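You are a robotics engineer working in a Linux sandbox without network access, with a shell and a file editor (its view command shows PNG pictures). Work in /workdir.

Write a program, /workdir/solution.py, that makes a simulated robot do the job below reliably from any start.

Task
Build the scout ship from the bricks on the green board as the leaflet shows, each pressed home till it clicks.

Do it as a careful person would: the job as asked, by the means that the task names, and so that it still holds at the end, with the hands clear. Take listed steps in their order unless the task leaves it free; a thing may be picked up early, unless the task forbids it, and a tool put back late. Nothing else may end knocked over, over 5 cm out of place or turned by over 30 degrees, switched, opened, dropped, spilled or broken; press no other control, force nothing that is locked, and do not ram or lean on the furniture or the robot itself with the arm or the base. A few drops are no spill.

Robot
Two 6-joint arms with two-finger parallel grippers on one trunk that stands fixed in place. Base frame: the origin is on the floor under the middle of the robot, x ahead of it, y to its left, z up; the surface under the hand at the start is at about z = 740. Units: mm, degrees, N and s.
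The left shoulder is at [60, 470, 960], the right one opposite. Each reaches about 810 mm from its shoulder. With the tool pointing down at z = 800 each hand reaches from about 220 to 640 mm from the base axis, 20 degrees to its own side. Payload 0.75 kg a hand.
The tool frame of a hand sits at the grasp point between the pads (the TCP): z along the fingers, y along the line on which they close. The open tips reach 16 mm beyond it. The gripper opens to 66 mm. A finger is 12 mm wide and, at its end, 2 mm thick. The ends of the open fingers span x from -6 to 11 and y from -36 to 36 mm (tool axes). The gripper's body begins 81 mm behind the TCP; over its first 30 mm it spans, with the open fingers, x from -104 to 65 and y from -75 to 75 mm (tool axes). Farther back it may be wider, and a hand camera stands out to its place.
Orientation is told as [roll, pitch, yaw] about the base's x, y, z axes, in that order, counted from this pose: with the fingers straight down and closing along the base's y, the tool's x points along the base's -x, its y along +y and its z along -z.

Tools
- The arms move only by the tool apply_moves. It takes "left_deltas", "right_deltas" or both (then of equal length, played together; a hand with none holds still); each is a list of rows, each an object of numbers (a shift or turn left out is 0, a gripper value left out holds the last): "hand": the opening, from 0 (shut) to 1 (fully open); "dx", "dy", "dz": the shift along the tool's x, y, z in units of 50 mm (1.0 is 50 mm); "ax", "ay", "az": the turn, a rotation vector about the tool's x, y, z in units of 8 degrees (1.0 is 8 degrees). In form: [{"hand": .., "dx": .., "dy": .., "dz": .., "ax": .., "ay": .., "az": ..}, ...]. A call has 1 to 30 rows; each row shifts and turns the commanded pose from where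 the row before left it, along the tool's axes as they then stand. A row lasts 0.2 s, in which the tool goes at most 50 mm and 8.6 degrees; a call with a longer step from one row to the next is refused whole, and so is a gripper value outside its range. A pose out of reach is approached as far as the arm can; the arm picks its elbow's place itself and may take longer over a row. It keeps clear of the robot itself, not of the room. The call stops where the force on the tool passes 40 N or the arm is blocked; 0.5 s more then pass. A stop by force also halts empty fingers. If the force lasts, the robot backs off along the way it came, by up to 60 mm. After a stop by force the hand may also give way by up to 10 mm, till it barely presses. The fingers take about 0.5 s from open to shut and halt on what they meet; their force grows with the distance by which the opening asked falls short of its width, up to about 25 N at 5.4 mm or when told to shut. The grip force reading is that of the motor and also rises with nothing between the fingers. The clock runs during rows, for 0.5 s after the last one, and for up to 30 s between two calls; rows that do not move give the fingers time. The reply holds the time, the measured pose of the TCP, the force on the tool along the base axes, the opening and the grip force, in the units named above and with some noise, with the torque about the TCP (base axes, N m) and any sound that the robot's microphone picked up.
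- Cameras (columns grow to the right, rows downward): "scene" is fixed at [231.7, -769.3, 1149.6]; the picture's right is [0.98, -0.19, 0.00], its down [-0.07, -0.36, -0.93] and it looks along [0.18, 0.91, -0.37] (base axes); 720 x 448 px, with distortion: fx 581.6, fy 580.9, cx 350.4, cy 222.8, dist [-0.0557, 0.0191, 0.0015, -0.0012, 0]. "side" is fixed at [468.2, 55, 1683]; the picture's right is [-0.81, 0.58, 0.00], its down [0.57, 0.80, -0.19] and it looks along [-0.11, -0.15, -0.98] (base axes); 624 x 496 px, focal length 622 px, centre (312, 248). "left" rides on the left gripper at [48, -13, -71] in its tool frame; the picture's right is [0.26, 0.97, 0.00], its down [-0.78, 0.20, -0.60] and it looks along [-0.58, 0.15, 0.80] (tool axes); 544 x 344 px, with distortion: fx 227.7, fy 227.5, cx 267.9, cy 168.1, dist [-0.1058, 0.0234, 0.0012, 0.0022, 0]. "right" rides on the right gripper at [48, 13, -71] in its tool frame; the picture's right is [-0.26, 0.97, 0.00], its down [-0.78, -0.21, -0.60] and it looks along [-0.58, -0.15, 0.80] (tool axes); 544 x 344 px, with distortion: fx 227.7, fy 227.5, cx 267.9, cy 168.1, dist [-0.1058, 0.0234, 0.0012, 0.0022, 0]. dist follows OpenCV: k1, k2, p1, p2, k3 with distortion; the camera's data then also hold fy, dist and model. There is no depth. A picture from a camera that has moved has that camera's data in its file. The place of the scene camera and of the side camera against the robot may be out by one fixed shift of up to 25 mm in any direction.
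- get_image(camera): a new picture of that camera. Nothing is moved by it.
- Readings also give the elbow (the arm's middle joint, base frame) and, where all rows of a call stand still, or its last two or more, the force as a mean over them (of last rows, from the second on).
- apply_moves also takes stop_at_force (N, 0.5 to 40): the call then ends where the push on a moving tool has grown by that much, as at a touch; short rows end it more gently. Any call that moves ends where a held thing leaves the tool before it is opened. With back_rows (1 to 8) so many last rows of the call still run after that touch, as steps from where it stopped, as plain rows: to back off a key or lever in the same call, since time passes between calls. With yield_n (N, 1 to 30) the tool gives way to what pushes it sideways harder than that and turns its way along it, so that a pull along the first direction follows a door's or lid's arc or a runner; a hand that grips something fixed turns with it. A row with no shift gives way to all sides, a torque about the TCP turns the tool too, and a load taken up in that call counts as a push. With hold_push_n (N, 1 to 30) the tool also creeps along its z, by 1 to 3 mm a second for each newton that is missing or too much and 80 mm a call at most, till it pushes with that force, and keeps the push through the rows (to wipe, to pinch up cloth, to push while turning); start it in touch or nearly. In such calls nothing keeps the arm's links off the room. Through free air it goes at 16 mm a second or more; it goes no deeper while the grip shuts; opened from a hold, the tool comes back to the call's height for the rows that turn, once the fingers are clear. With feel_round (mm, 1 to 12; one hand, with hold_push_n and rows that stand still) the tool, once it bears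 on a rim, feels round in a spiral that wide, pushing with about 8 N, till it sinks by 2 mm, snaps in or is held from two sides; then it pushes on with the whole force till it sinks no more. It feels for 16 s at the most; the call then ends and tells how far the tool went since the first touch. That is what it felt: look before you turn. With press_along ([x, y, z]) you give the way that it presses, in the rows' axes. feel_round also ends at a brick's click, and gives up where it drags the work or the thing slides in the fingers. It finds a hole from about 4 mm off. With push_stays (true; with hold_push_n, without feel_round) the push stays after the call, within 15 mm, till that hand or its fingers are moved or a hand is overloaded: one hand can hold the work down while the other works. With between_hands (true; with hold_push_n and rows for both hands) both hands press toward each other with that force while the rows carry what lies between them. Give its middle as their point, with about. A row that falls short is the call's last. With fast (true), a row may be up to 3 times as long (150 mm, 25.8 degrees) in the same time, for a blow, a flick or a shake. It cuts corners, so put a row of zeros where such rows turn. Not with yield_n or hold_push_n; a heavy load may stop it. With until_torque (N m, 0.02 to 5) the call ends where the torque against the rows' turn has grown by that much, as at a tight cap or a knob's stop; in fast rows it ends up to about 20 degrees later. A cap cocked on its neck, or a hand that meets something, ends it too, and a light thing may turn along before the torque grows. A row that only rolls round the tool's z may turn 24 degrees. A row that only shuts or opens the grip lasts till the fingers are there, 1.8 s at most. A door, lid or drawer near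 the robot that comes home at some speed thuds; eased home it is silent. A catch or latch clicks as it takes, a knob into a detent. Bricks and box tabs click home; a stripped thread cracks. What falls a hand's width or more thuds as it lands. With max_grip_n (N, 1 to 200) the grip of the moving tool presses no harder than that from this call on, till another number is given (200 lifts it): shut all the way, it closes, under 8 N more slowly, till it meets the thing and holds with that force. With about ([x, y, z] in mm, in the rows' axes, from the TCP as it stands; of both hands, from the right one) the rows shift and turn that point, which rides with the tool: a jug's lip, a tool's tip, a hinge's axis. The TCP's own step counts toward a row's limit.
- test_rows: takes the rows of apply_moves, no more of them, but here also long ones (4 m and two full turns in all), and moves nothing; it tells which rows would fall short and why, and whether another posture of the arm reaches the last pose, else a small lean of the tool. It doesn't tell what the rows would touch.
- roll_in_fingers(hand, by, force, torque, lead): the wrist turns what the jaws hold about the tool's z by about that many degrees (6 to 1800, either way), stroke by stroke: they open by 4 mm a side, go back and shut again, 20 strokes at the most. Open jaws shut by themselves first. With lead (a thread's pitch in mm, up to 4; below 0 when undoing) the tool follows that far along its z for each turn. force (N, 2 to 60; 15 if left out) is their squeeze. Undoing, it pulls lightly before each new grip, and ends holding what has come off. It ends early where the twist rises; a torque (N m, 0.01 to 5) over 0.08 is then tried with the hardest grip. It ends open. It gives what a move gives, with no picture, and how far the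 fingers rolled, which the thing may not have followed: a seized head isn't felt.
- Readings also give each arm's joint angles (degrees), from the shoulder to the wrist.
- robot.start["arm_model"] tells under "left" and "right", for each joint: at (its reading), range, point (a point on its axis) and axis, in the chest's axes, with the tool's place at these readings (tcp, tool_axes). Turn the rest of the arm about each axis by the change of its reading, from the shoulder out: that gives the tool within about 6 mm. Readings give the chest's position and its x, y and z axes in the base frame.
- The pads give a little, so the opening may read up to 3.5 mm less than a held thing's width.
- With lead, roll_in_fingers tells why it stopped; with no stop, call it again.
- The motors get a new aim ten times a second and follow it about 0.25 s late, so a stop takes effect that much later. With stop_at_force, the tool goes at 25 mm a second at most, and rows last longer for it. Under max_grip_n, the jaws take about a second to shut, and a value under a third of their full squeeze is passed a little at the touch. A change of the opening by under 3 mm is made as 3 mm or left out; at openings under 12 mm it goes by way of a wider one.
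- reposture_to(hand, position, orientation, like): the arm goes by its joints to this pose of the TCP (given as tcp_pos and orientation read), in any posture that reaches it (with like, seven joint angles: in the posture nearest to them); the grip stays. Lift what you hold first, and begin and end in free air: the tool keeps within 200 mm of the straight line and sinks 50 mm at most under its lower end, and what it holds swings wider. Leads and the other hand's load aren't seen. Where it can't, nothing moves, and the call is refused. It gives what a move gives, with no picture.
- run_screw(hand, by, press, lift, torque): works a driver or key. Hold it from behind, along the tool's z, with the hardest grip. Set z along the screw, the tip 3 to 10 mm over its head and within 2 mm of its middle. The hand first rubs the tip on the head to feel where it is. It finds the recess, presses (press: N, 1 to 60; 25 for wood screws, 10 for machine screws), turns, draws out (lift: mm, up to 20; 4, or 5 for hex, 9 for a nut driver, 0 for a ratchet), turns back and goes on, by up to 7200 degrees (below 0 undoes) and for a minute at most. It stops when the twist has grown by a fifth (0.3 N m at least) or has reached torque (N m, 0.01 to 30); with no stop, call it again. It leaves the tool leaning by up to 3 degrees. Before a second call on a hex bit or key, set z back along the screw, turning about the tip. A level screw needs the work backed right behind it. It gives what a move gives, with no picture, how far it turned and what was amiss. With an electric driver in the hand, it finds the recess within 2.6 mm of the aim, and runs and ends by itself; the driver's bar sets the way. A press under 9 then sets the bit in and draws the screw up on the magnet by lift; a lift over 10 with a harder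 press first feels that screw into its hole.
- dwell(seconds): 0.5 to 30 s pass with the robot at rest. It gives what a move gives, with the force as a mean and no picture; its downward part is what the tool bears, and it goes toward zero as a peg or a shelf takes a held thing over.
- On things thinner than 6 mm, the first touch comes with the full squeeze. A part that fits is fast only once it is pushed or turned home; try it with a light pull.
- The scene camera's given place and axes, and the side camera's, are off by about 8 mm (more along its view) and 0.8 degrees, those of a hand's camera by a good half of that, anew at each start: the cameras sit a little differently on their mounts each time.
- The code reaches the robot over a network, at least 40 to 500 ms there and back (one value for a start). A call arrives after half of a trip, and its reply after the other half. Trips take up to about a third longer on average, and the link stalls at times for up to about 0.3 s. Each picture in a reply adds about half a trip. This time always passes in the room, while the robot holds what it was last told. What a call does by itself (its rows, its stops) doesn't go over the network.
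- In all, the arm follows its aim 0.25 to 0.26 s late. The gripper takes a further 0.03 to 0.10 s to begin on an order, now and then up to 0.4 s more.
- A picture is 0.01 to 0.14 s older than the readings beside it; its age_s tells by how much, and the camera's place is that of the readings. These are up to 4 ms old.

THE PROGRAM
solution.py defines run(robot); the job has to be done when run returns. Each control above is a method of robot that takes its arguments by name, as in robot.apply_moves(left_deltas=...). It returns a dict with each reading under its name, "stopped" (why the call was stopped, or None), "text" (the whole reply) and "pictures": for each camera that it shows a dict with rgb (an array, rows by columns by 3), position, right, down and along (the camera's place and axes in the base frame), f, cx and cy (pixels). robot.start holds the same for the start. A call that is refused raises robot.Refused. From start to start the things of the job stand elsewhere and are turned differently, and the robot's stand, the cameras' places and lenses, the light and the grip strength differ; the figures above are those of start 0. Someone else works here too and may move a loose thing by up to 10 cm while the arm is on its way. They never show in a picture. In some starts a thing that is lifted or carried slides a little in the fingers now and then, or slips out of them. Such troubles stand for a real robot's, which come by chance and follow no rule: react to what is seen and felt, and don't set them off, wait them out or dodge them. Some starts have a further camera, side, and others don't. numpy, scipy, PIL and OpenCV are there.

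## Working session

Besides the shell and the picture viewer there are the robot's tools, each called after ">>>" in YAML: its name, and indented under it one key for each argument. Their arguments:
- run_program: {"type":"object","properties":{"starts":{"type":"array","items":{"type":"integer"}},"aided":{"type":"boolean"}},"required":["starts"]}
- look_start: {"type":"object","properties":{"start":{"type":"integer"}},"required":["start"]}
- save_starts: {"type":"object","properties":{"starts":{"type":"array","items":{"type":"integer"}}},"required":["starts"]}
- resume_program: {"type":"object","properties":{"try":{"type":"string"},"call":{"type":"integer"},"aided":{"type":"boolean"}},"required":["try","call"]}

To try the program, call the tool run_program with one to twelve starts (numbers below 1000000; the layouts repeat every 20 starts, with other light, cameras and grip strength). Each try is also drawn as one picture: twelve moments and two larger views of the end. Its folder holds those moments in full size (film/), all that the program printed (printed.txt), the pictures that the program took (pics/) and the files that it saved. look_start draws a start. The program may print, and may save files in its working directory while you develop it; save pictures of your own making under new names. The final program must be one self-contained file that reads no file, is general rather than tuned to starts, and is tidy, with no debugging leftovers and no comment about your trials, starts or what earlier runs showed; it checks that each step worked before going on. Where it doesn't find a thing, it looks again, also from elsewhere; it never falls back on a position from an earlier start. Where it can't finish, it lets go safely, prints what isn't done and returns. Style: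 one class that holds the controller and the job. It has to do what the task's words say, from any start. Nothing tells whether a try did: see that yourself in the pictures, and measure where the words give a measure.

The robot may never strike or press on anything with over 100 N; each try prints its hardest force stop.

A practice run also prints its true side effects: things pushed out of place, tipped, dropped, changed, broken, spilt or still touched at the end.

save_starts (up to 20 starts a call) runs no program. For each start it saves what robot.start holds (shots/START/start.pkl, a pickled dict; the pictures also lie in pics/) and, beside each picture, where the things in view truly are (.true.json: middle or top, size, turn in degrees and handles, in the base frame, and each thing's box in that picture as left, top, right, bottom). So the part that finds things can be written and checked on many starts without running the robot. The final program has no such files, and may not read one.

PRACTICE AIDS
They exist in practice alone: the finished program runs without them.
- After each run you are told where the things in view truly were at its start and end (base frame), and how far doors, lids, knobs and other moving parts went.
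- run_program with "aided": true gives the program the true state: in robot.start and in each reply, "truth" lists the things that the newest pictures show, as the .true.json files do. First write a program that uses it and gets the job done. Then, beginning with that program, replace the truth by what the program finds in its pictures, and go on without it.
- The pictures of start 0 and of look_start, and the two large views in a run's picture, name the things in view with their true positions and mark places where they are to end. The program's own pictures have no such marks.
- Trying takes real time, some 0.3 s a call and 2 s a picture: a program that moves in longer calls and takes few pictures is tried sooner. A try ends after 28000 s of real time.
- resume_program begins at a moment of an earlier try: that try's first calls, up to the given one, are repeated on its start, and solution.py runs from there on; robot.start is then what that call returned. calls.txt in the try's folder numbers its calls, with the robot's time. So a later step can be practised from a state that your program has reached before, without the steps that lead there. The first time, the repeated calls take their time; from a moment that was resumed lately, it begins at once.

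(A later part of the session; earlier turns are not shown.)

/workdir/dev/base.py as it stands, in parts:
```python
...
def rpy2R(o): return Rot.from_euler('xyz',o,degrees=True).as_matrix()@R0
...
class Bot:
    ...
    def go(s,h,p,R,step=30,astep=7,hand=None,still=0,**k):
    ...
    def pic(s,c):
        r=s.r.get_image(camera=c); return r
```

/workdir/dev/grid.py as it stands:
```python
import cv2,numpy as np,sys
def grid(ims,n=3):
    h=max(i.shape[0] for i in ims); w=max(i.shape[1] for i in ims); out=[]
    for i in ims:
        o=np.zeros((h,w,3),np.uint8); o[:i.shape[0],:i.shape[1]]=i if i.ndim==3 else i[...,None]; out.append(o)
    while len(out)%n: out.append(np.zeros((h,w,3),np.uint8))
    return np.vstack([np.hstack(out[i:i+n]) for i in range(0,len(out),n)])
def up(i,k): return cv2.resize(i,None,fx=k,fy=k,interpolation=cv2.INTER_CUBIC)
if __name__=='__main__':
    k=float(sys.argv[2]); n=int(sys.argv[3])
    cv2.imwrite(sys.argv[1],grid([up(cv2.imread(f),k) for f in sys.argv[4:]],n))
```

View /workdir/view/a.png

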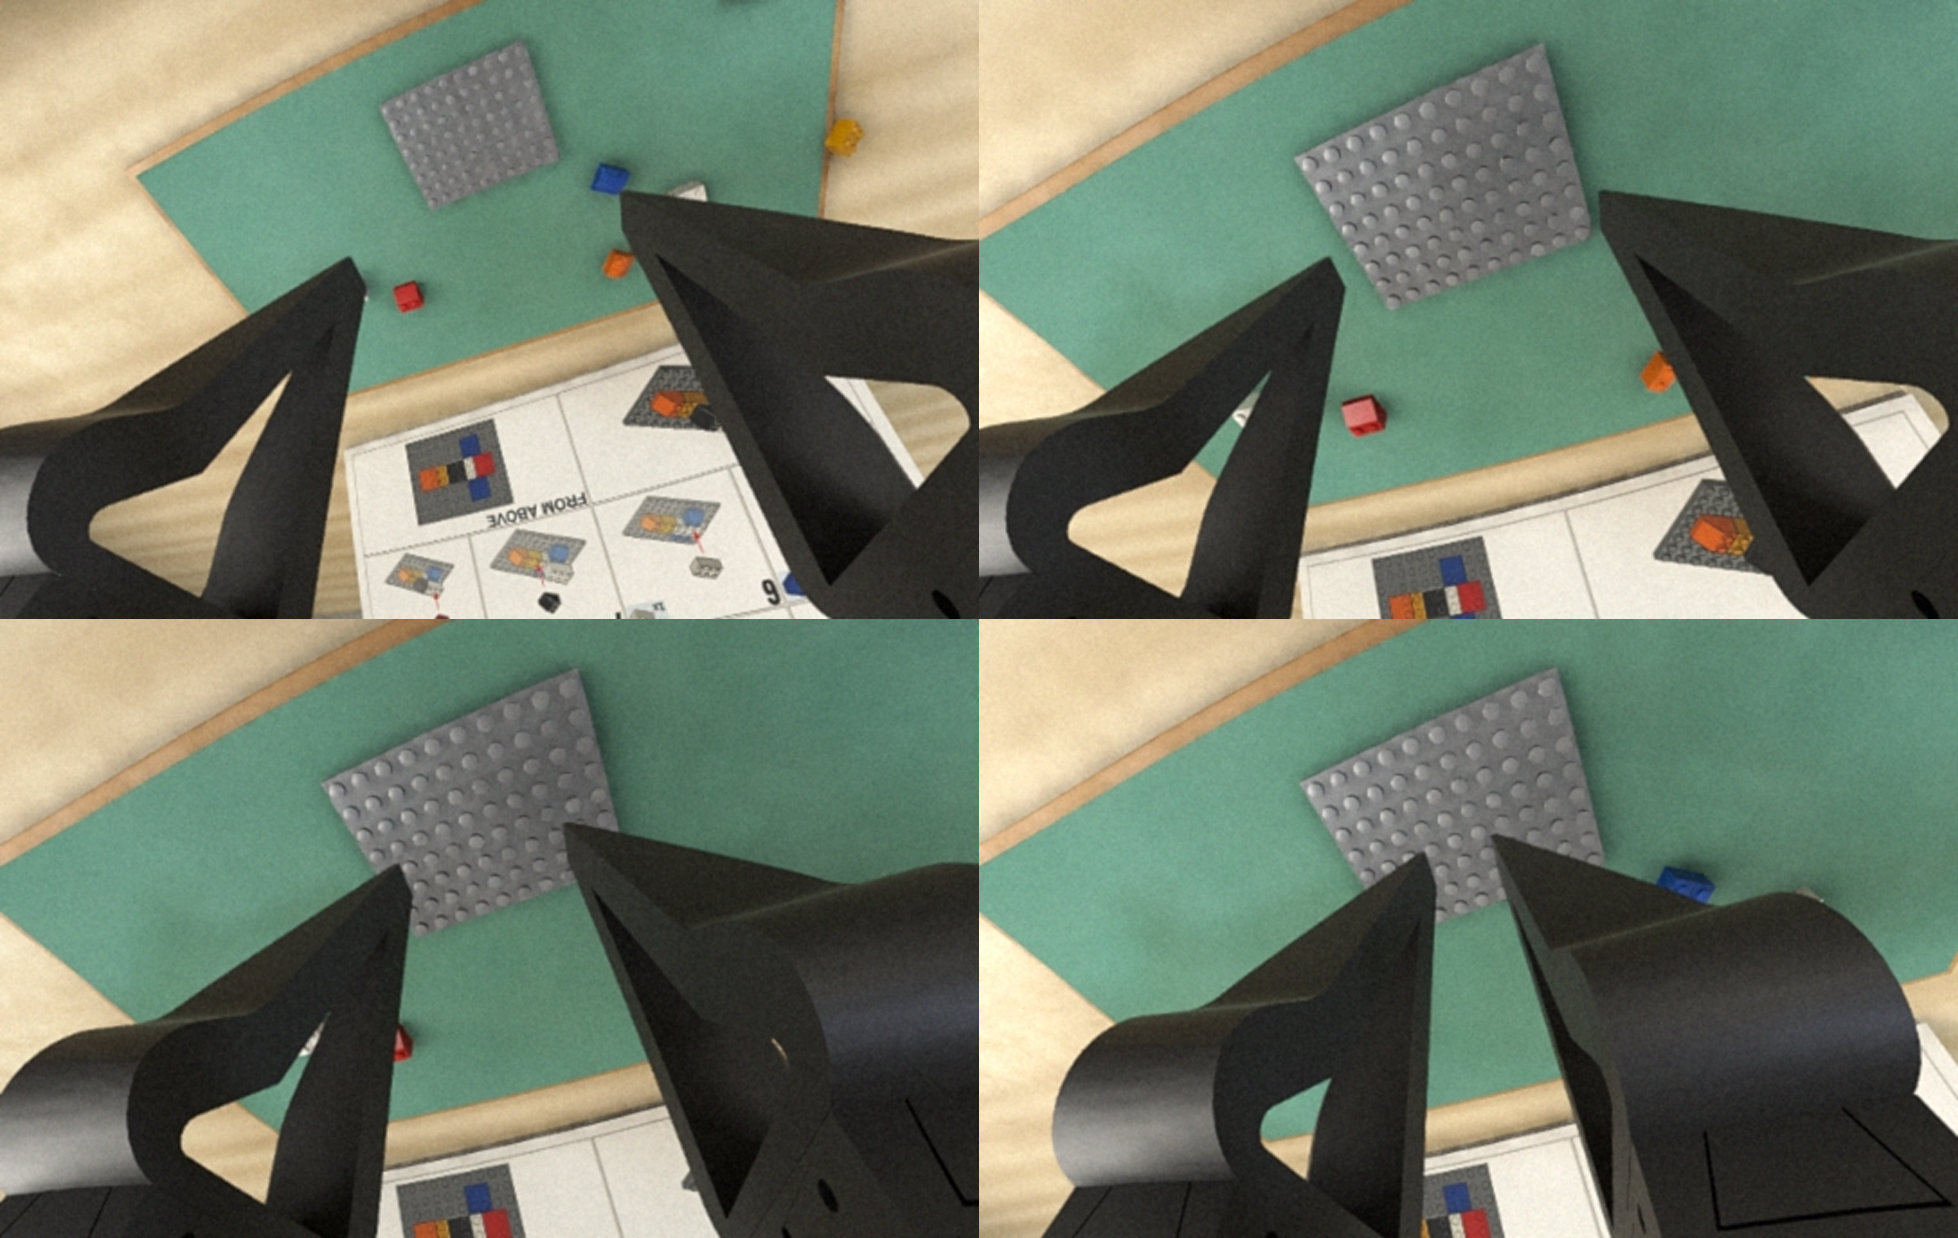

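```bash
cd /workdir; cat > dev/e3.py <<'E'
def run(robot):
    b=Bot(robot); log=[]
    T={t['name']:t for t in robot.start['truth']}
    P=np.array(T['grey base plate']['centre'])
    def rec(h,tag):
        d={k:v for k,v in b.last.items() if k not in('pictures','truth')}; d['cmd']=b.cmd[h]; d['tag']=tag; d['h']=h
        d['pic']=b.pic(h)['pictures'][h]; log.append(d)
    rng=np.random.default_rng(1)
    home={'left':[300,330,1030],'right':[300,-400,1030]}
    for h,o in (('right','left'),('left','right')):
        b.go(o,home[o],rpy2R([0,0,0]),step=45)
        sg=1 if h=='right' else -1
        b.go(h,P+[40,0,120],rpy2R([0,0,0]),step=45)
        n=0
        for yaw in ([0,0,0,0,30,60,90,120,150,90,20,-30,-60,-90,-120,-60,0,0,0,0] if h=='right' else [0,0,40,80,120,30,-40,-80,0,0]):
            R=rpy2R([rng.uniform(-15,15),rng.uniform(-15,15),sg*yaw])
            d=rng.uniform(50,130)
            p=P+R@np.array([rng.uniform(-50,-15),rng.uniform(-25,25),-d])
            if abs(yaw)>80: p[2]=max(p[2],840)
            rows=b.rows(h,p,R,45,8)
            t=robot.test_rows(**{h+'_deltas':rows[:30]})
            print('TEST',{k:v for k,v in t.items() if k not in('truth','pictures')})
            if 'short' in t['text'] and 'no' not in t['text'][:20].lower(): continue
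            b.go(h,p,R,45,8,still=2); rec(h,'view')
        if h=='right':
            b.go(h,P+[45,0,60],rpy2R([0,0,0]),step=45)
            for w in (1,0.6,0.24,0.0):
                b.go(h,*b.cmd[h],hand=w,still=3); rec(h,'w')
        else:
            b.go(h,P+[45,0,60],rpy2R([0,0,0]),step=45)
            for w in (1,0.24):
                b.go(h,*b.cmd[h],hand=w,still=3); rec(h,'w')
        b.go(h,P+[45,0,200],rpy2R([0,0,0]),step=45,hand=1)
    pickle.dump(dict(log=log,start=robot.start),open('log.pkl','wb'))
E
cat dev/base.py dev/e3.py > solution.py; f=($(ls runs/003*/pics/*right.png)); python3 - <<'E'
import sys; sys.path.insert(0,'dev')
from grid import *
a=cv2.imread('runs/003_start8/pics/006_right.png')
cv2.imwrite('view/a.png',np.hstack([cv2.resize(a[15:180,165:350],None,fx=6,fy=6,interpolation=0),cv2.resize(a[150:315,150:270],None,fx=6,fy=6,interpolation=0)]))
E
```

```text
(no output)
```

>>> run_program:
  starts: [4,9,6]
  aided: true

```text
start 4: the program ran to its end; ended at 125 s after 106 calls; force stops 0; side effects: none; picture: runs/004_start4/film.png
truly, at the start (base frame, mm): grey base plate middle [332.0, -123.0, 750.0], turned -88.0 degrees; white two-by-four brick middle [257.0, -106.0, 748.0], turned 83.0 degrees; yellow two-by-two brick middle [346.0, 133.0, 746.0], turned 146.0 degrees; orange two-by-two sloped brick middle [363.0, -38.0, 754.0], turned -56.0 degrees; blue two-by-two sloped brick middle [296.0, 100.0, 746.0], turned 74.0 degrees; blue two-by-two sloped brick middle [428.0, -196.0, 754.0], turned 31.0 degrees; white two-by-three brick middle [261.0, -153.0, 749.0], turned 109.0 degrees; black two-by-two sloped brick middle [279.0, -50.0, 754.0], turned -36.0 degrees; red two-by-two sloped brick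 middle [324.0, -55.0, 754.0], turned 3.0 degrees; building board middle [381.0, -123.0, 744.0], turned -90.0 degrees; purple two-by-two brick middle [306.0, 27.0, 754.0], turned -86.0 degrees; scout ship leaflet middle [634.0, -158.0, 873.0], turned -83.0 degrees
truly, at the end (base frame, mm): grey base plate middle [332.0, -123.0, 750.0], turned -88.0 degrees; white two-by-four brick middle [257.0, -106.0, 748.0], turned 83.0 degrees; yellow two-by-two brick middle [346.0, 133.0, 746.0], turned 146.0 degrees; orange two-by-two sloped brick middle [363.0, -38.0, 754.0], turned -56.0 degrees; blue two-by-two sloped brick middle [296.0, 100.0, 746.0], turned 74.0 degrees; blue two-by-two sloped brick middle [428.0, -196.0, 754.0], turned 31.0 degrees; white two-by-three brick middle [261.0, -153.0, 749.0], turned 109.0 degrees; black two-by-two sloped brick middle [279.0, -50.0, 754.0], turned -36.0 degrees; red two-by-two sloped brick middle [324.0, -55.0, 754.0], turned 3.0 degrees; purple two-by-two brick middle [306.0, 27.0, 754.0], turned -86.0 degrees; building board middle [381.0, -123.0, 744.0], turned -90.0 degrees; scout ship leaflet middle [634.0, -158.0, 873.0], turned -83.0 degrees
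does with the tool turned by [-15.0, -26.0, -5.0] degrees about the base axes)', 'left hand would fall short': 'row 1, 2, 3, 4, 5, 6 (row 1: the arm is stretched; short by 7.0 mm and 5.0 degrees; no clear posture reaches the last pose from here; it does with the tool turned by [-15.0, -26.0, -5.0] degrees about the base axes)'}
TEST {'stopped': None, 'text': 'every row is in reach', 'every row is in reach': ''}
left t 103.3 cmd [ 351.9 -139.9  823.5] [ -4.  -11.7 -30. ] err [-13.5  84.7  14.7] [ 1.2  0.5 -0.2] F [3.1, -6.1, -0.9] w 66.0 J [63.1, 49.6, 0.0, 54.9, -3.4, 64.9, 33.6] []
TEST {'stopped': None, 'text': 'every row is in reach', 'every row is in reach': ''}
left t 107.6 cmd [336.  -84.4 874.7] [-5.6  2.3 40. ] err [-15.1  81.6  17.3] [ 1.   0.1 -0.2] F [2.6, -4.6, -0.1] w 66.0 J [60.8, 37.7, 0.0, 65.7, 0.9, 71.5, 100.5] []
TEST {'stopped': None, 'text': 'every row is in reach', 'every row is in reach': ''}
left t 111.1 cmd [354.  -94.3 870.8] [ 7.8  2.9 80. ] err [-14.3  82.4  30.3] [ 0.  -0.4 -0.5] F [-0.1, -1.3, -0.2] w 66.0 J [57.2, 49.7, 0.0, 42.1, 7.4, 91.1, 136.5] []
TEST {'stopped': None, 'text': 'every row is in reach', 'every row is in reach': ''}
left t 115.5 cmd [ 377.  -108.   815.6] [-12.7  -0.3   0. ] err [-16.3  85.1  16.3] [1.3 0.5 0.3] F [3.6, -4.4, -2.0] w 66.0 J [56.4, 46.8, 0.0, 61.4, 7.2, 62.5, 53.9] []
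TEST {'stopped': None, 'text': 'left hand would fall short: row 2, 3 (row 2: the arm is stretched; short by 5.0 mm and 1.0 degrees; no clear posture reaches the last pose from here; it does with the tool turned by [-30.0, 0.0, -4.0] degrees about the base axes)', 'left hand would fall short': 'row 2, 3 (row 2: the arm is stretched; short by 5.0 mm and 1.0 degrees; no clear posture reaches the last pose from here; it does with the tool turned by [-30.0, 0.0, -4.0] degrees about the base axes)'}
left t 117.9 cmd [ 377. -123.  810.] [0. 0. 0.] err [-15.4  81.9  30. ] [-0.3  0.  -0.3] F [-2.8, 4.9, 0.1] w 66.0 J [59.4, 61.9, 0.0, 29.8, 0.1, 88.0, 59.0] []
left t 119.6 cmd [ 377. -123.  810.] [0. 0. 0.] err [-14.8  82.1  29.8] [-0.1 -0.2 -0. ] F [-2.5, 4.8, 0.1] w 66.0 J [59.4, 62.1, 0.0, 29.5, -0.1, 88.3, 59.4] []
left t 122.1 cmd [ 377. -123.  810.] [0. 0. 0.] err [-14.3  82.2  29.7] [ 0.  -0.3  0. ] F [-2.9, 6.0, 0.1] w 15.5 J [59.4, 62.2, 0.0, 29.3, -0.2, 88.3, 59.4] []
left t 124.4 cmd [ 377. -123.  950.] [0. 0. 0.] err [-14.7  81.7 -72.1] [ 0.1 -0.3  0. ] F [0.5, 0.2, 0.9] w 65.6 J [59.5, 65.0, 0.0, 16.5, -0.2, 98.5, 59.4] []

start 9: the program ran to its end; ended at 106 s after 94 calls; force stops 0; side effects: none; picture: runs/004_start9/film.png
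truly, at the start (base frame, mm): grey base plate middle [416.0, 116.0, 750.0], turned 161.0 degrees; white two-by-four brick middle [458.0, -17.0, 754.0], turned -91.0 degrees; yellow two-by-two brick middle [473.0, 215.0, 754.0], turned 149.0 degrees; orange two-by-two sloped brick middle [515.0, 5.0, 754.0], turned 125.0 degrees; blue two-by-two sloped brick middle [507.0, 262.0, 754.0], turned 11.0 degrees; blue two-by-two sloped brick middle [453.0, 47.0, 754.0], turned -122.0 degrees; white two-by-three brick middle [405.0, -16.0, 754.0], turned -88.0 degrees; black two-by-two sloped brick middle [509.0, 195.0, 754.0], turned 95.0 degrees; red two-by-two sloped brick middle [493.0, 47.0, 754.0], turned 147.0 degrees; purple two-by-two brick middle [406.0, 240.0, 754.0], turned -86.0 degrees; building board middle [480.0, 90.0, 744.0], turned -90.0 degrees
truly, at the end (base frame, mm): grey base plate middle [416.0, 116.0, 750.0], turned 161.0 degrees; white two-by-four brick middle [458.0, -17.0, 754.0], turned -91.0 degrees; yellow two-by-two brick middle [473.0, 215.0, 754.0], turned 149.0 degrees; orange two-by-two sloped brick middle [515.0, 5.0, 754.0], turned 125.0 degrees; blue two-by-two sloped brick middle [507.0, 262.0, 754.0], turned 11.0 degrees; blue two-by-two sloped brick middle [453.0, 47.0, 754.0], turned -122.0 degrees; white two-by-three brick middle [405.0, -16.0, 754.0], turned -88.0 degrees; black two-by-two sloped brick middle [509.0, 195.0, 754.0], turned 95.0 degrees; red two-by-two sloped brick middle [493.0, 47.0, 754.0], turned 147.0 degrees; building board middle [480.0, 90.0, 744.0], turned -90.0 degrees; purple two-by-two brick middle [406.0, 240.0, 754.0], turned -86.0 degrees; scout ship leaflet middle [753.0, 63.0, 873.0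], turned -91.0 degrees
8 -40. ] err [-0.8 -0.6 -9.8] [ 1.1  0.7 -0.2] F [2.3, -2.6, -0.8] w 65.9 J [40.0, 34.4, 0.0, 89.4, 9.9, 45.0, -7.4] []
TEST {'stopped': None, 'text': 'every row is in reach', 'every row is in reach': ''}
left t 75.6 cmd [433.5  97.4 834.1] [-11.1  -3.7 -80. ] err [0.3 0.3 0.9] [-0.  -0.4  0.2] F [-2.8, 0.9, 0.1] w 65.9 J [40.9, 45.5, 0.0, 63.3, 11.0, 75.4, -42.5] []
TEST {'stopped': None, 'text': 'every row is in reach', 'every row is in reach': ''}
left t 78.9 cmd [381.7  71.5 849.6] [   2.6   10.2 -120. ] err [  0.4   0.9 -10.9] [1.2 0.5 0.1] F [2.3, -3.6, -1.8] w 65.9 J [55.1, 41.4, 0.0, 70.3, -11.1, 72.0, -61.4] []
TEST {'stopped': None, 'text': 'every row is in reach', 'every row is in reach': ''}
left t 83.4 cmd [435.9  99.1 823.5] [ -4.  -11.7 -30. ] err [ -1.    1.3 -10.8] [ 1.3  0.5 -0.3] F [3.1, -3.4, -0.3] w 65.9 J [44.4, 37.5, 0.0, 83.1, 0.7, 48.4, 13.2] []
TEST {'stopped': None, 'text': 'every row is in reach', 'every row is in reach': ''}
left t 87.3 cmd [420.  154.6 874.7] [-5.6  2.3 40. ] err [ 0.9  0.4 -8.1] [ 0.8  0.1 -0.5] F [2.6, -2.1, -1.0] w 65.9 J [39.9, 28.1, 0.0, 87.9, 3.3, 59.6, 77.9] []
TEST {'stopped': None, 'text': 'every row is in reach', 'every row is in reach': ''}
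left t 90.5 cmd [438.  144.7 870.8] [ 7.8  2.9 80. ] err [-0.2 -0.1  1.2] [ 0.3 -0.4 -0.3] F [-3.0, 3.2, 0.3] w 65.9 J [38.5, 37.8, 0.0, 69.8, 5.9, 77.8, 116.4] []
TEST {'stopped': None, 'text': 'every row is in reach', 'every row is in reach': ''}
left t 94.8 cmd [461.  131.  815.6] [-12.7  -0.3   0. ] err [ 1.5 -1.9  4.9] [ 0.1 -0.6 -0.1] F [0.2, -0.7, 1.4] w 65.9 J [36.6, 38.6, 0.0, 79.6, 12.0, 54.2, 30.0] []
TEST {'stopped': None, 'text': 'every row is in reach', 'every row is in reach': ''}
left t 97.5 cmd [435.9  82.1 860.4] [ 8.6 -6.1  0. ] err [-1.2  0.1  0.8] [ 0.   0.  -0.3] F [-3.5, 3.6, 0.4] w 65.9 J [49.7, 45.4, 0.0, 58.2, -10.3, 79.2, 52.0] []
left t 99.2 cmd [461. 116. 810.] [0. 0. 0.] err [4.5 2.4 7.5] [ 0.4 -0.6  0.2] F [1.1, -0.3, 0.5] w 65.9 J [41.2, 45.9, 0.0, 65.4, -0.7, 68.6, 41.6] []
left t 100.9 cmd [461. 116. 810.] [0. 0. 0.] err [2.9 0.5 5.7] [ 0.3 -0.5  0. ] F [0.6, 0.4, 0.9] w 65.9 J [41.4, 46.0, 0.0, 65.5, -0.5, 68.4, 41.5] []
left t 103.4 cmd [461. 116. 810.] [0. 0. 0.] err [2.6 0.3 3.5] [ 0.1 -0.5  0. ] F [1.6, -0.7, 1.4] w 16.0 J [41.4, 46.1, 0.0, 65.9, -0.4, 67.8, 41.5] []
left t 105.6 cmd [461. 116. 950.] [0. 0. 0.] err [  0.2   0.4 -16.5] [ 1.5  1.  -0. ] F [0.6, -0.6, -1.9] w 65.9 J [41.5, 40.8, 0.0, 52.1, -0.4, 88.8, 41.5] []

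start 6: the program ran to its end; ended at 84 s after 102 calls; force stops 0; side effects: none; picture: runs/004_start6/film.png
truly, at the start (base frame, mm): grey base plate middle [381.0, -60.0, 750.0], turned -89.0 degrees; white two-by-four brick middle [344.0, -130.0, 754.0], turned 118.0 degrees; yellow two-by-two brick middle [338.0, 172.0, 746.0], turned -28.0 degrees; orange two-by-two sloped brick middle [389.0, 13.0, 754.0], turned 39.0 degrees; blue two-by-two sloped brick middle [423.0, 149.0, 749.0], turned 115.0 degrees; blue two-by-two sloped brick middle [479.0, -93.0, 754.0], turned 77.0 degrees; white two-by-three brick middle [319.0, -83.0, 752.0], turned -150.0 degrees; black two-by-two sloped brick middle [414.0, 48.0, 754.0], turned -38.0 degrees; red two-by-two sloped brick middle [472.0, -132.0, 754.0], turned 28.0 degrees; purple two-by-two brick middle [356.0, 90.0, 754.0], turned -86.0 degrees; building board middle [430.0, -60.0, 744.0], turned -90.0 degrees; scout ship leaflet middle [698.0, -124.0, 873.0], turned -96.0 degrees
truly, at the end (base frame, mm): grey base plate middle [381.0, -60.0, 750.0], turned -89.0 degrees; white two-by-four brick middle [344.0, -130.0, 754.0], turned 118.0 degrees; yellow two-by-two brick middle [338.0, 172.0, 746.0], turned -28.0 degrees; orange two-by-two sloped brick middle [389.0, 13.0, 754.0], turned 39.0 degrees; blue two-by-two sloped brick middle [423.0, 149.0, 749.0], turned 115.0 degrees; blue two-by-two sloped brick middle [479.0, -93.0, 754.0], turned 77.0 degrees; white two-by-three brick middle [319.0, -83.0, 752.0], turned -150.0 degrees; black two-by-two sloped brick middle [414.0, 48.0, 754.0], turned -38.0 degrees; red two-by-two sloped brick middle [472.0, -132.0, 754.0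], turned 28.0 degrees; building board middle [430.0, -60.0, 744.0], turned -90.0 degrees; purple two-by-two brick middle [356.0, 90.0, 754.0], turned -86.0 degrees; scout ship leaflet middle [698.0, -124.0, 873.0], turned -96.0 degrees
by [-14.0, -4.0, -2.0] degrees about the base axes)', 'left hand would fall short': 'row 2, 4, 5, 6 (row 2: joint 2 at its end (1 is at the shoulder); short by 10.0 mm and 8.0 degrees; no clear posture reaches the last pose from here; it does with the tool turned by [-14.0, -4.0, -2.0] degrees about the base axes)'}
TEST {'stopped': None, 'text': 'every row is in reach', 'every row is in reach': ''}
left t 69.1 cmd [400.9 -76.9 823.5] [ -4.  -11.7 -30. ] err [-15.8  53.3   8.4] [1.2 0.7 0. ] F [3.2, -5.6, -1.7] w 65.9 J [57.2, 49.0, 0.0, 57.3, -2.1, 62.9, 27.5] []
TEST {'stopped': None, 'text': 'every row is in reach', 'every row is in reach': ''}
left t 72.2 cmd [385.  -21.4 874.7] [-5.6  2.3 40. ] err [-17.   50.8  10.7] [ 0.8  0.4 -0.6] F [3.9, -4.7, -0.5] w 65.9 J [54.4, 37.8, 0.0, 67.0, 1.9, 70.4, 93.2] []
TEST {'stopped': None, 'text': 'every row is in reach', 'every row is in reach': ''}
left t 74.7 cmd [403.  -31.3 870.8] [ 7.8  2.9 80. ] err [-16.8  51.6  23.4] [ 0.2 -0.1 -0.4] F [-4.9, 4.5, -0.5] w 65.9 J [51.5, 50.4, 0.0, 42.2, 7.2, 91.4, 130.8] []
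TEST {'stopped': None, 'text': 'every row is in reach', 'every row is in reach': ''}
left t 78.1 cmd [426.  -45.  815.6] [-12.7  -0.3   0. ] err [-18.3  52.9   8. ] [ 1.   0.9 -0. ] F [3.5, -3.2, -1.5] w 65.9 J [50.3, 48.3, 0.0, 60.4, 8.9, 63.0, 46.9] []
TEST {'stopped': None, 'text': 'left hand would fall short: row 3 (row 3: joint 2 at its end (1 is at the shoulder); short by 22.0 mm and 7.0 degrees; no clear posture reaches the last pose from here; it does with the tool turned by [-30.0, 0.0, -4.0] degrees about the base axes)', 'left hand would fall short': 'row 3 (row 3: joint 2 at its end (1 is at the shoulder); short by 22.0 mm and 7.0 degrees; no clear posture reaches the last pose from here; it does with the tool turned by [-30.0, 0.0, -4.0] degrees about the base axes)'}
left t 79.7 cmd [426. -60. 810.] [0. 0. 0.] err [-16.5  51.   23. ] [ 0.   0.1 -0.1] F [-4.2, 5.4, -0.4] w 65.9 J [53.8, 62.4, 0.0, 30.1, 0.2, 87.6, 53.7] []
left t 81.1 cmd [426. -60. 810.] [0. 0. 0.] err [-16.3  51.1  22.6] [ 0.1  0.2 -0.1] F [-4.3, 6.1, -0.5] w 65.9 J [53.8, 62.7, 0.0, 29.6, 0.1, 87.9, 53.7] []
left t 82.9 cmd [426. -60. 810.] [0. 0. 0.] err [-16.1  50.8  18.6] [ 0.2  0.2 -0.1] F [2.4, -3.5, 0.3] w 16.0 J [53.8, 63.3, 0.0, 29.3, 0.1, 87.8, 53.7] []
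left t 84.0 cmd [426. -60. 950.] [0. 0. 0.] err [-17.1  52.1 -59.9] [-0.1  0.  -0.1] F [-1.2, 2.1, -0.5] w 65.9 J [53.8, 64.8, 0.0, 14.3, 0.1, 100.8, 53.7] []
```

```bash
cd /workdir; ls runs; grep TEST runs/*start4/printed.txt | cut -c1-400 | sort | uniq -c
```

```text
002_start7
003_start8
004_start4
004_start6
004_start9
     28 TEST {'stopped': None, 'text': 'every row is in reach', 'every row is in reach': ''}
      1 TEST {'stopped': None, 'text': 'left hand would fall short: row 1, 2, 3, 4, 5, 6 (row 1: the arm is stretched; short by 7.0 mm and 5.0 degrees; no clear posture reaches the last pose from here; it does with the tool turned by [-15.0, -26.0, -5.0] degrees about the base axes)', 'left hand would fall short': 'row 1, 2, 3, 4, 5, 6 (row 1: the arm is stretched; short by 7.0 mm and 5.0 degrees; no clea
      1 TEST {'stopped': None, 'text': 'left hand would fall short: row 2, 3 (row 2: the arm is stretched; short by 5.0 mm and 1.0 degrees; no clear posture reaches the last pose from here; it does with the tool turned by [-30.0, 0.0, -4.0] degrees about the base axes)', 'left hand would fall short': 'row 2, 3 (row 2: the arm is stretched; short by 5.0 mm and 1.0 degrees; no clear posture reaches the last
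```

View /workdir/view/a.png

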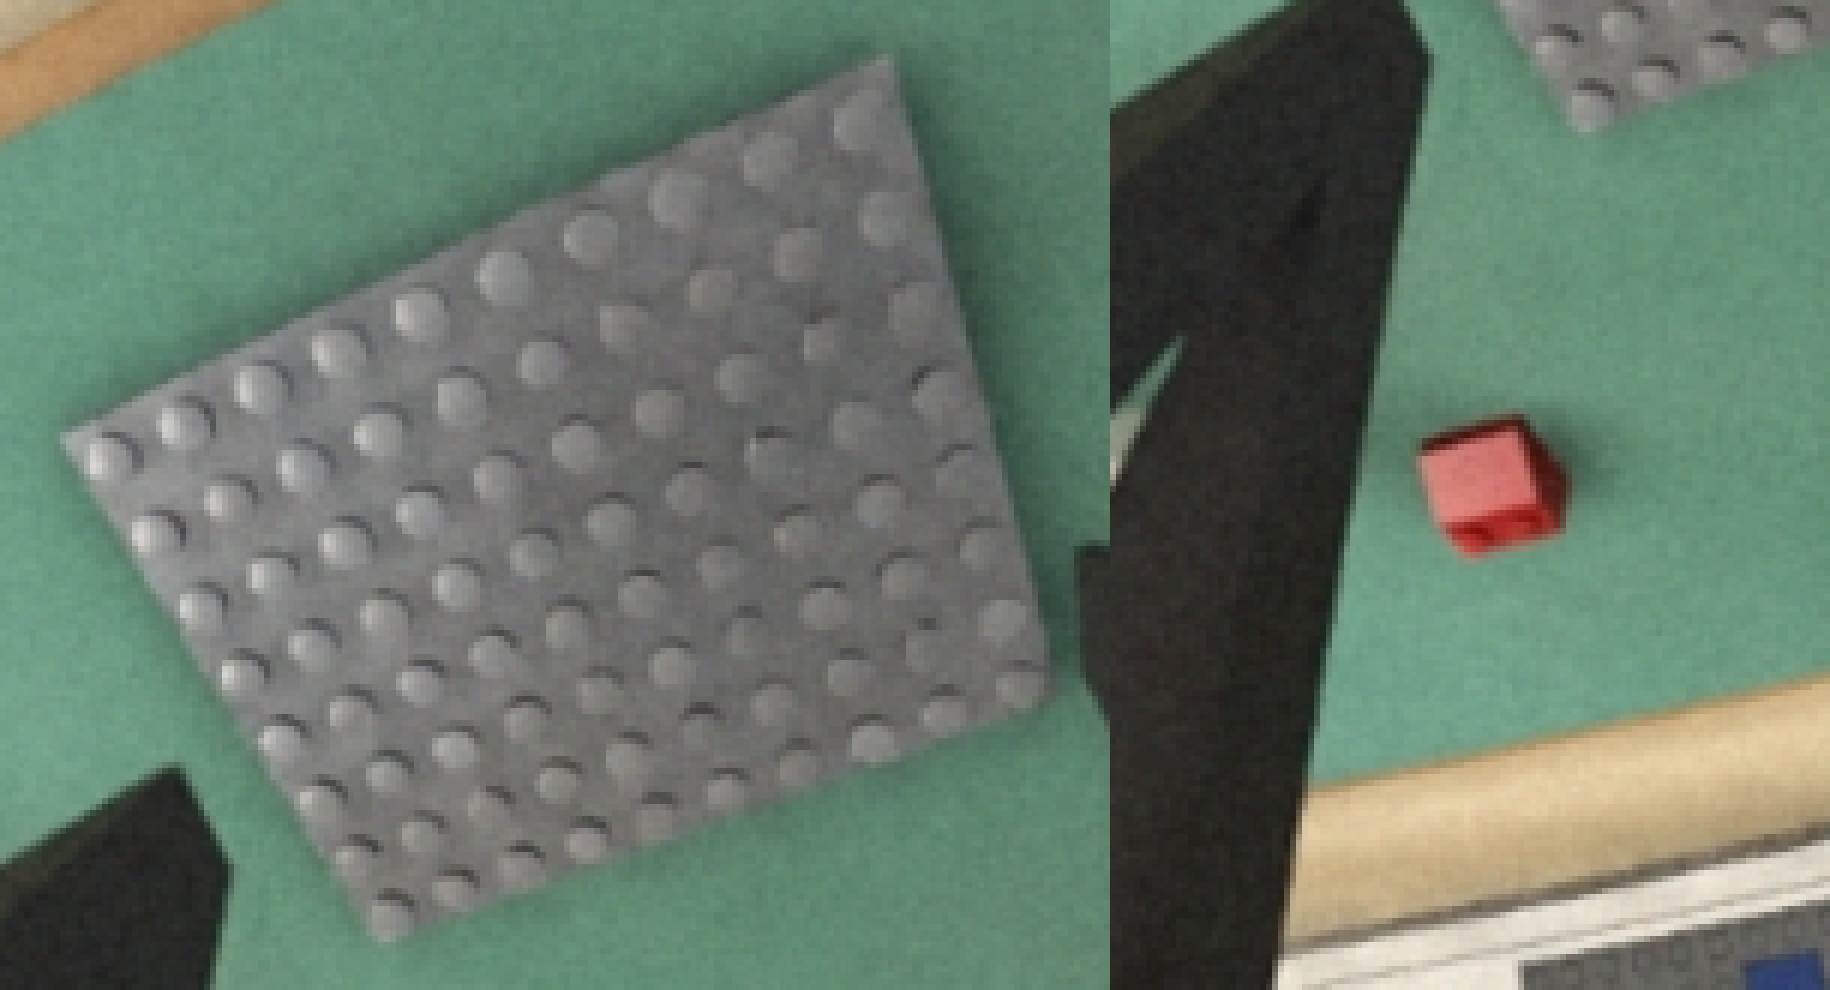

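```bash
cd /workdir; cat > dev/v0.py <<'E'
import numpy as np, cv2, pickle
from scipy.spatial.transform import Rotation as Rot
def se3(R=np.eye(3),p=(0,0,0)):
    T=np.eye(4); T[:3,:3]=R; T[:3,3]=p; return T
def inv(T): return se3(T[:3,:3].T,-T[:3,:3].T@T[:3,3])
def rv(v): return cv2.Rodrigues(np.radians(np.array(v,float)))[0]
def lg(R): return np.degrees(cv2.Rodrigues(np.ascontiguousarray(R[:3,:3]))[0].ravel())
def ex(x): return se3(rv(x[3:]),x[:3])
def ln(T): return np.r_[T[:3,3],lg(T)]
def ap(T,P): return P@T[:3,:3].T+T[:3,3]
def ortho(M):
    u,_,v=np.linalg.svd(M); return u@v
class View:
    def __init__(s,pic):
        s.rgb=pic['rgb']; s.im=pic['rgb'].astype(np.float32)
        s.f=np.array([pic['f'],pic.get('fy',pic['f'])]); s.c=np.array([pic['cx'],pic['cy']]); s.d=np.array(pic.get('dist',np.zeros(5)),float)
        s.T=se3(ortho(np.array([pic['right'],pic['down'],pic['along']]).T),pic['position'])
    def px(s,P):
        z=np.maximum(P[...,2],1e-3); x=P[...,0]/z; y=P[...,1]/z; r=np.minimum(x*x+y*y,4); k1,k2,p1,p2,k3=s.d
        g=1+r*(k1+r*(k2+r*k3))
        return np.stack([x*g+2*p1*x*y+p2*(r+2*x*x),y*g+p1*(r+2*y*y)+2*p2*x*y],-1)*s.f+s.c
def samp(im,uv):
    sh=uv.shape[:-1]; u=uv.reshape(-1,sh[-1],2).astype(np.float32)
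    o=cv2.remap(im,u,None,cv2.INTER_LINEAR,borderMode=cv2.BORDER_REPLICATE); return o.reshape(sh+im.shape[2:])
def green(v):
    l=np.log(cv2.GaussianBlur(v.im,(0,0),0.6)+6); g=l[...,1]-0.75*l[...,0]-0.25*l[...,2]
    ok=v.im.max(2)>60
    m=np.median(g[ok&(g>np.percentile(g[ok],92)-0.12)])
    return g-m
def coarse(v,C,p0,rad=60):
    g=green(v); k=2.
    xs=np.arange(-rad-60,rad+60,k); G=np.stack(np.meshgrid(xs,xs),-1)
    P=np.concatenate([G+p0[:2],np.full(G.shape[:2]+(1,),p0[2])],-1); uv=v.px(ap(inv(C),P))
    a=samp(g,uv); br=samp(v.im,uv).max(-1)
    ok=(uv[...,0]>0)&(uv[...,0]<543)&(uv[...,1]>0)&(uv[...,1]<343)&(br>55)
    grey=np.exp(-((a+0.35)/0.13)**2)*ok; gr=(a>-0.12)*ok
    best=(-1e9,)
    t=np.arange(-58,58.1,k); X,Y=np.meshgrid(t,t)
    for y in range(0,180,4):
        c,s=np.cos(np.radians(y)),np.sin(np.radians(y)); d=np.maximum(abs(c*X+s*Y)-40,abs(-s*X+c*Y)-32)
        ins=(d<0).astype(np.float32); ring=((d>0)&(d<8)).astype(np.float32)
        sc=cv2.matchTemplate((grey-gr).astype(np.float32),ins-ring,cv2.TM_CCORR)
        i,j=np.unravel_index(sc.argmax(),sc.shape)
        if sc[i,j]>best[0]: best=(sc[i,j],xs[j+len(t)//2],xs[i+len(t)//2],y)
    return se3(rv([0,0,best[3]]),p0+[best[1],best[2],0])
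def fit_outline(v,M,M0,ranges=(8,6,4,3,2,2,2)):
    # M plate->cam ; plate frame origin at top face centre
    g=green(v); hx,hy=39.9,31.9
    cs=np.array([[hx,hy],[-hx,hy],[-hx,-hy],[hx,-hy]])
    for L in ranges:
        eye=inv(M)[:3,3]; P=[];D=[];N=[]
        for a,b in zip(cs,np.roll(cs,-1,0)):
            n=int(np.linalg.norm(b-a)/2); d=(b-a)/np.linalg.norm(b-a); o=np.array([d[1],-d[0]])
            z=-3.2 if (eye[:2]-a)@o>0 else 0
            for t in (np.arange(n)+.5)/n: P.append([*(a+(b-a)*t),z]); D.append([*d,0]); N.append([*o,0])
        P=np.array(P);D=np.array(D);N=np.array(N)
        uv=v.px(ap(M,P)); t=v.px(ap(M,P+D))-uv; t/=np.linalg.norm(t,axis=1)[:,None]; n=np.c_[t[:,1],-t[:,0]]
        n*=np.sign(((v.px(ap(M,P+N))-uv)*n).sum(1))[:,None]
        o=np.arange(-L-1,L+1.01,.5)
        pts=uv[:,None,None]+o[None,:,None,None]*n[:,None,None]+np.arange(-2,2.1)[None,None,:,None]*t[:,None,None]
        pr=samp(g,pts).mean(2); br=samp(v.im,pts).mean(2).max(-1)
        gr=pr[:,2:]-pr[:,:-2]; k=gr[:,1:-1].argmax(1)+1; i=np.arange(len(k))
        a,b,c=gr[i,k-1],gr[i,k],gr[i,k+1]; off=o[k+1]+.25*np.clip((a-c)/np.minimum(a-2*b+c,-1e-6),-1,1)
        ok=(b>0.04)&(br.min(1)>45)&(uv[:,0]>3)&(uv[:,0]<540)&(uv[:,1]>3)&(uv[:,1]<340)
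        tgt=uv+off[:,None]*n
        for it in range(4):
            u=v.px(ap(M,P)); r=((tgt-u)*n).sum(1)
            J=np.stack([((v.px(ap(M@ex(e*.01),P))-u)*n).sum(1)/.01 for e in np.eye(6)],1)
            w=ok/(1+(r/(L/6))**2)**2/0.4**2
            W0=np.diag(1/np.array([30,30,30,5,5,5.])**2)
            H=J.T@(J*w[:,None])+W0; M=M@ex(np.linalg.solve(H,J.T@(w*r)+W0@ln(inv(M)@M0)))
    inl=ok&(abs(r)<1)
    return M,H,inl.mean(),np.sqrt(np.mean(r[inl]**2)),uv,inl
E
cat > dev/cal1.py <<'E'
import sys; sys.path.insert(0,'dev')
from v0 import *; from grid import *
for s in (4,6,9):
    D=pickle.load(open(f'runs/004_start{s}/log.pkl','rb')); T={t['name']:t for t in D['start']['truth']}['grey base plate']
    ims=[]
    for d in D['log']:
        v=View(d['pic']); p0=np.array([*T['centre'][:2],751.2])
        W=coarse(v,v.T,p0); Wt=se3(rv([0,0,T['yaw']]),p0)
        if W[:3,0]@Wt[:3,0]<0: W=W@ex([0,0,0,0,0,180])
        M0=inv(v.T)@W
        M,H,fr,rms,uv,inl=fit_outline(v,M0,M0)
        d['M']=M; d['H']=H; d['fr']=fr
        C=Wt@inv(M)
        print(s,d['h'],d['tag'],round(fr,2),round(rms,2),(C[:3,3]-v.T[:3,3]).round(1),lg(C[:3,:3]@v.T[:3,:3].T).round(1),np.sqrt(np.diag(np.linalg.inv(H))).round(2))
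        im=v.rgb[...,::-1].copy()
        for u,k in zip(uv,inl): cv2.circle(im,tuple(np.round(u).astype(int)),1,(0,255,0) if k else (0,0,255),-1)
        ims.append(up(im,.7))
    D['Wt']=Wt
    pickle.dump(D,open(f'dev/cal{s}.pkl','wb'))
    cv2.imwrite(f'view/c{s}.png',grid(ims,6))
E
python3 dev/cal1.py | cut -c1-120 | head -72
```

```text
4 right view 0.78 0.13 [ 3.1 -0.1  4.9] [-2.   0.4 -0.5] [0.11 0.06 0.11 0.4  0.5  0.08]
4 right view 0.61 0.1 [ 2.  -0.5  5.1] [-1.7 -0.  -0.5] [0.27 0.06 0.29 0.66 1.33 0.16]
4 right view 0.77 0.13 [ 1.2 -0.6  5.2] [-1.8  0.3 -0.5] [0.07 0.07 0.14 0.43 0.35 0.09]
4 right view 0.58 0.13 [ 0.2 -1.2  5. ] [-1.2 -0.2 -0.8] [0.18 0.18 0.23 0.87 0.62 0.26]
4 right view 1.0 0.16 [-1.3 -1.6  4.3] [-1.3 -0.9 -0.7] [0.07 0.05 0.16 0.27 0.35 0.1 ]
4 right view 0.66 0.11 [ 3.8 -0.5  5.5] [-1.4  0.2 -0.5] [0.1  0.1  0.22 0.82 0.38 0.08]
4 right view 0.84 0.15 [ 2.9 -1.1  5.7] [-0.8  0.1 -0.5] [0.08 0.05 0.19 0.4  0.28 0.11]
4 right view 0.62 0.12 [ 3.8 -0.9  7. ] [-0.8 -0.1 -0.6] [0.54 0.23 0.88 0.97 0.72 0.35]
4 right view 0.7 0.11 [0.9 1.6 5.8] [-0.2 -0.8 -0.7] [0.13 0.05 0.18 0.51 0.82 0.09]
4 right view 0.62 0.12 [2.3 1.2 5.7] [-1.3 -0.5 -0.7] [0.22 0.12 0.57 1.44 0.94 0.24]
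4 right view 0.65 0.14 [ 3.2 -2.1  4.8] [-1.1  0.3 -0.4] [0.16 0.1  0.32 0.49 0.96 0.15]
4 right view 0.79 0.1 [ 2.1 -4.2  4.9] [-0.7  0.3 -0.6] [0.07 0.06 0.39 0.48 0.63 0.1 ]
4 right view 0.74 0.13 [-0.2 -4.9  6. ] [ 0.4 -0.  -0.9] [0.33 0.05 0.21 0.36 0.53 0.1 ]
4 right view 0.81 0.11 [ 1.9 -2.6  5.1] [-0.2  0.7 -1.1] [0.1  0.07 0.21 0.27 0.33 0.15]
4 right view 0.65 0.1 [ 7.  -0.1  1.4] [-0.9  2.8 -0.6] [0.2  0.11 1.   1.6  0.72 0.33]
4 right view 0.78 0.09 [ 3.7 -4.4  4.7] [-0.5  1.  -0.9] [0.12 0.11 0.37 0.35 0.42 0.12]
4 right view 0.62 0.13 [-1.9 -3.8  4.2] [-0.7 -0.7 -0.6] [0.19 0.21 0.23 1.02 0.93 0.29]
4 right view 0.59 0.1 [ 1.8 -3.5  6.7] [-0.2 -0.5 -0.6] [0.23 0.18 0.98 0.6  2.02 0.26]
4 right view 0.52 0.14 [-1.  -1.9  4.4] [-1.1 -0.4 -0.7] [0.21 0.15 0.61 1.36 0.78 0.28]
4 right view 0.65 0.12 [-3.5 -3.4  4.2] [-0.5 -1.4 -0.6] [0.12 0.25 0.25 0.71 0.61 0.28]
4 right w 0.54 0.13 [-0.4 -1.5  5.1] [-1.3 -0.5 -0.6] [0.35 0.12 0.19 0.92 1.36 0.32]
4 right w 0.55 0.1 [-0.3 -3.5  5.2] [-0.5 -0.5 -0.4] [0.32 0.11 0.18 0.87 1.25 0.29]
4 right w 0.55 0.11 [ 0.4 -1.5  5. ] [-1.4 -0.2 -0.7] [0.34 0.13 0.19 0.91 1.38 0.32]
4 right w 0.54 0.12 [ 0.6 -1.1  4.9] [-1.5 -0.2 -0.7] [0.39 0.14 0.19 0.99 1.53 0.35]
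4 left view 0.71 0.22 [-3.7  0.7  3.5] [-0.6  1.2  1.6] [0.12 0.15 0.45 0.53 0.39 0.12]
4 left view 0.95 0.17 [-3.3  1.4  4.3] [-0.9  1.4  2.3] [0.09 0.05 0.23 0.25 0.23 0.08]
4 left view 0.85 0.14 [-3.4  5.2  0.3] [-1.5  1.7  2.8] [0.25 0.07 0.27 0.33 0.23 0.12]
4 left view 1.0 0.25 [ 1.8  9.2 -0.7] [-1.8  2.1  1.5] [0.19 0.07 0.3  0.42 0.2  0.17]
4 left view 0.89 0.14 [-4.5  5.1  1.1] [-1.5  1.1  2.4] [0.14 0.06 0.25 0.29 0.2  0.1 ]
4 left view 0.26 0.14 [-9.  -3.2 -1.9] [-0.6 -0.6  2.5] [ 5.62 10.4  27.58  4.39  2.71  0.93]
4 left view 0.04 0.53 [ 61.  -88.3  -0.6] [  0.1   0.  -19.3] [30.    6.53 29.29  5.    4.89  1.53]
4 left view 0.57 0.14 [-8.  -2.5 10.8] [1.  0.7 2.9] [1.21 1.05 2.5  1.22 1.7  0.56]
4 left w 0.57 0.12 [-6.9 -2.8  7.3] [0.7 0.6 2.3] [0.23 0.48 1.05 1.05 1.08 0.33]
4 left w 0.54 0.12 [-6.  -2.5  7.3] [0.6 0.9 2.3] [0.27 0.56 1.31 1.07 1.36 0.42]
6 right view 0.69 0.13 [ 3.6  5.7 -4.9] [-4.8 -1.8 -2.3] [0.11 0.07 0.14 0.37 0.52 0.08]
6 right view 0.57 0.11 [ 3.3  2.3 -4.8] [-3.1 -2.3 -2.1] [0.3  0.06 0.28 0.7  1.27 0.19]
6 right view 0.69 0.11 [ 1.8  4.9 -3.6] [-3.6 -1.7 -1.8] [0.08 0.08 0.13 0.46 0.31 0.09]
6 right view 0.53 0.1 [ 3.3  4.6 -1.8] [-2.  -2.7 -1.9] [0.29 0.18 0.32 1.1  0.83 0.38]
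6 right view 1.0 0.19 [-2.3  5.5 -3.4] [-2.9 -3.1 -1.9] [0.07 0.04 0.15 0.24 0.32 0.1 ]
6 right view 0.65 0.09 [ 2.1  6.3 -1.1] [-3.4 -1.8 -2.6] [0.08 0.1  0.24 0.85 0.33 0.08]
6 right view 0.86 0.09 [-0.2  5.8  0.7] [-3.  -1.3 -1.6] [0.06 0.05 0.16 0.35 0.26 0.1 ]
6 right view 0.64 0.09 [-2.6  3.7  3.6] [-4.6 -2.2 -3.1] [0.43 0.17 0.76 0.9  0.63 0.29]
6 right view 0.73 0.11 [-4.3  6.5  2.9] [-2.  -4.3 -2.1] [0.11 0.06 0.15 0.51 0.72 0.1 ]
6 right view 0.63 0.1 [2.4 7.6 1.6] [-3.2 -1.9 -2.6] [0.2  0.12 0.62 1.55 0.87 0.23]
6 right view 0.6 0.14 [ 2.9  5.3 -3.5] [-4.  -1.8 -2.2] [0.19 0.08 0.2  0.51 0.94 0.15]
6 right view 0.69 0.07 [ 2.7 -1.5  0. ] [-1.7 -4.1 -3.4] [0.32 0.05 0.21 0.35 0.54 0.11]
6 right view 0.8 0.08 [ 3.4 -0.1 -1.8] [-3.5 -2.8 -3.1] [0.09 0.07 0.18 0.24 0.27 0.15]
6 right view 0.66 0.1 [ 5.  -0.4 -5.2] [-3.9  0.  -2. ] [0.17 0.1  0.76 1.22 0.6  0.28]
6 right view 0.69 0.11 [ 1.4 -1.7 -4.7] [-4.  -2.3 -4.1] [0.53 0.19 0.73 0.71 0.73 0.27]
6 right view 0.58 0.09 [ 1.9  4.4 -3.3] [-2.4 -2.5 -2.1] [0.25 0.25 0.24 1.12 1.09 0.37]
6 right view 0.49 0.12 [ 0.1  3.5 -2.9] [-2.  -2.9 -1.6] [0.37 0.14 0.93 1.92 1.09 0.44]
6 right view 0.61 0.1 [ 1.7  4.6 -2.4] [-1.8 -3.5 -2.2] [0.13 0.43 0.43 0.95 0.89 0.41]
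6 right w 0.51 0.1 [ 2.2  3.6 -3.1] [-2.8 -2.5 -2.2] [0.53 0.18 0.21 1.14 1.87 0.47]
6 right w 0.51 0.1 [ 1.   0.8 -2.8] [-1.7 -3.1 -1.9] [0.51 0.17 0.19 1.17 1.77 0.46]
6 right w 0.51 0.09 [ 2.9  4.3 -3.3] [-3.2 -2.3 -2.3] [0.53 0.19 0.23 1.13 1.93 0.48]
6 right w 0.51 0.08 [ 3.6  4.8 -3.3] [-3.3 -2.  -2.3] [0.52 0.18 0.26 1.07 1.91 0.45]
6 left view 0.7 0.15 [3.5 3.  3.9] [1.7 0.4 1.3] [0.07 0.13 0.33 0.61 0.45 0.12]
6 left view 0.86 0.13 [3.4 4.3 2.9] [1.7 0.4 1.2] [0.06 0.04 0.17 0.34 0.3  0.08]
6 left view 0.88 0.13 [5.1 6.3 2. ] [0.6 0.8 1.3] [0.14 0.05 0.22 0.26 0.18 0.09]
6 left view 1.0 0.16 [7.6 4.7 1.8] [0.8 1.1 1. ] [0.11 0.06 0.24 0.43 0.23 0.12]
6 left view 0.93 0.13 [4.2 5.  3. ] [1.1 0.5 1.4] [0.08 0.05 0.21 0.28 0.26 0.08]
6 left view 0.41 0.12 [1.1 3.2 2.9] [1.8 0.7 1.2] [0.32 0.46 3.58 4.79 1.57 0.47]
6 left view 0.01 0.0 [65.2 -7.9 -0.4] [-0.   0.  34.9] [ 2.41  7.26 29.09  5.    5.    4.98]
6 left view 0.58 0.13 [2.6 4.9 3.7] [1.6 0.7 1.2] [0.41 0.55 1.28 0.92 1.15 0.36]
6 left w 0.56 0.12 [3.2 5.8 2.4] [1.  0.3 1.1] [0.07 0.24 0.58 0.98 0.83 0.22]
6 left w 0.56 0.12 [4.4 4.7 3.1] [1.4 0.8 1.1] [0.08 0.24 0.59 0.97 0.86 0.23]
9 right view 0.26 0.07 [169.5  36.   -3.8] [ 5.6  2.7 70.3] [30.    9.08 28.61  5.    4.77  1.52]
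9 right view 0.01 0.3 [278.8  61.6   0.4] [ 0.1 -0.2 89.3] [18.   30.   24.09  4.98  4.99  4.96]
9 right view 0.28 0.09 [147.7  41.4   7.2] [-3.7 -3.8 65.7] [30.   11.09 27.9   5.    4.65  1.85]
9 right view 0.56 0.14 [11.1 -2.6  2.2] [ 1.3  2.5 -2.4] [0.29 0.47 0.91 0.6  1.49 0.71]
9 right view 0.86 0.15 [ 5.1  3.7 -2.6] [ 1.6  1.7 -2.6] [0.36 0.5  0.87 0.39 0.63 0.38]
9 right view 0.69 0.17 [2.2 8.2 0.8] [ 2.1  3.3 -2.5] [0.33 0.59 0.89 0.52 0.78 0.45]
numpy/_core/fromnumeric.py:3860: RuntimeWarning: Mean of empty slice.
  return _methods._mean(a, axis=axis, dtype=dtype,
numpy/_core/_methods.py:144: RuntimeWarning: invalid value encountered in scalar divide
  ret = ret.dtype.type(ret / rcount)
```

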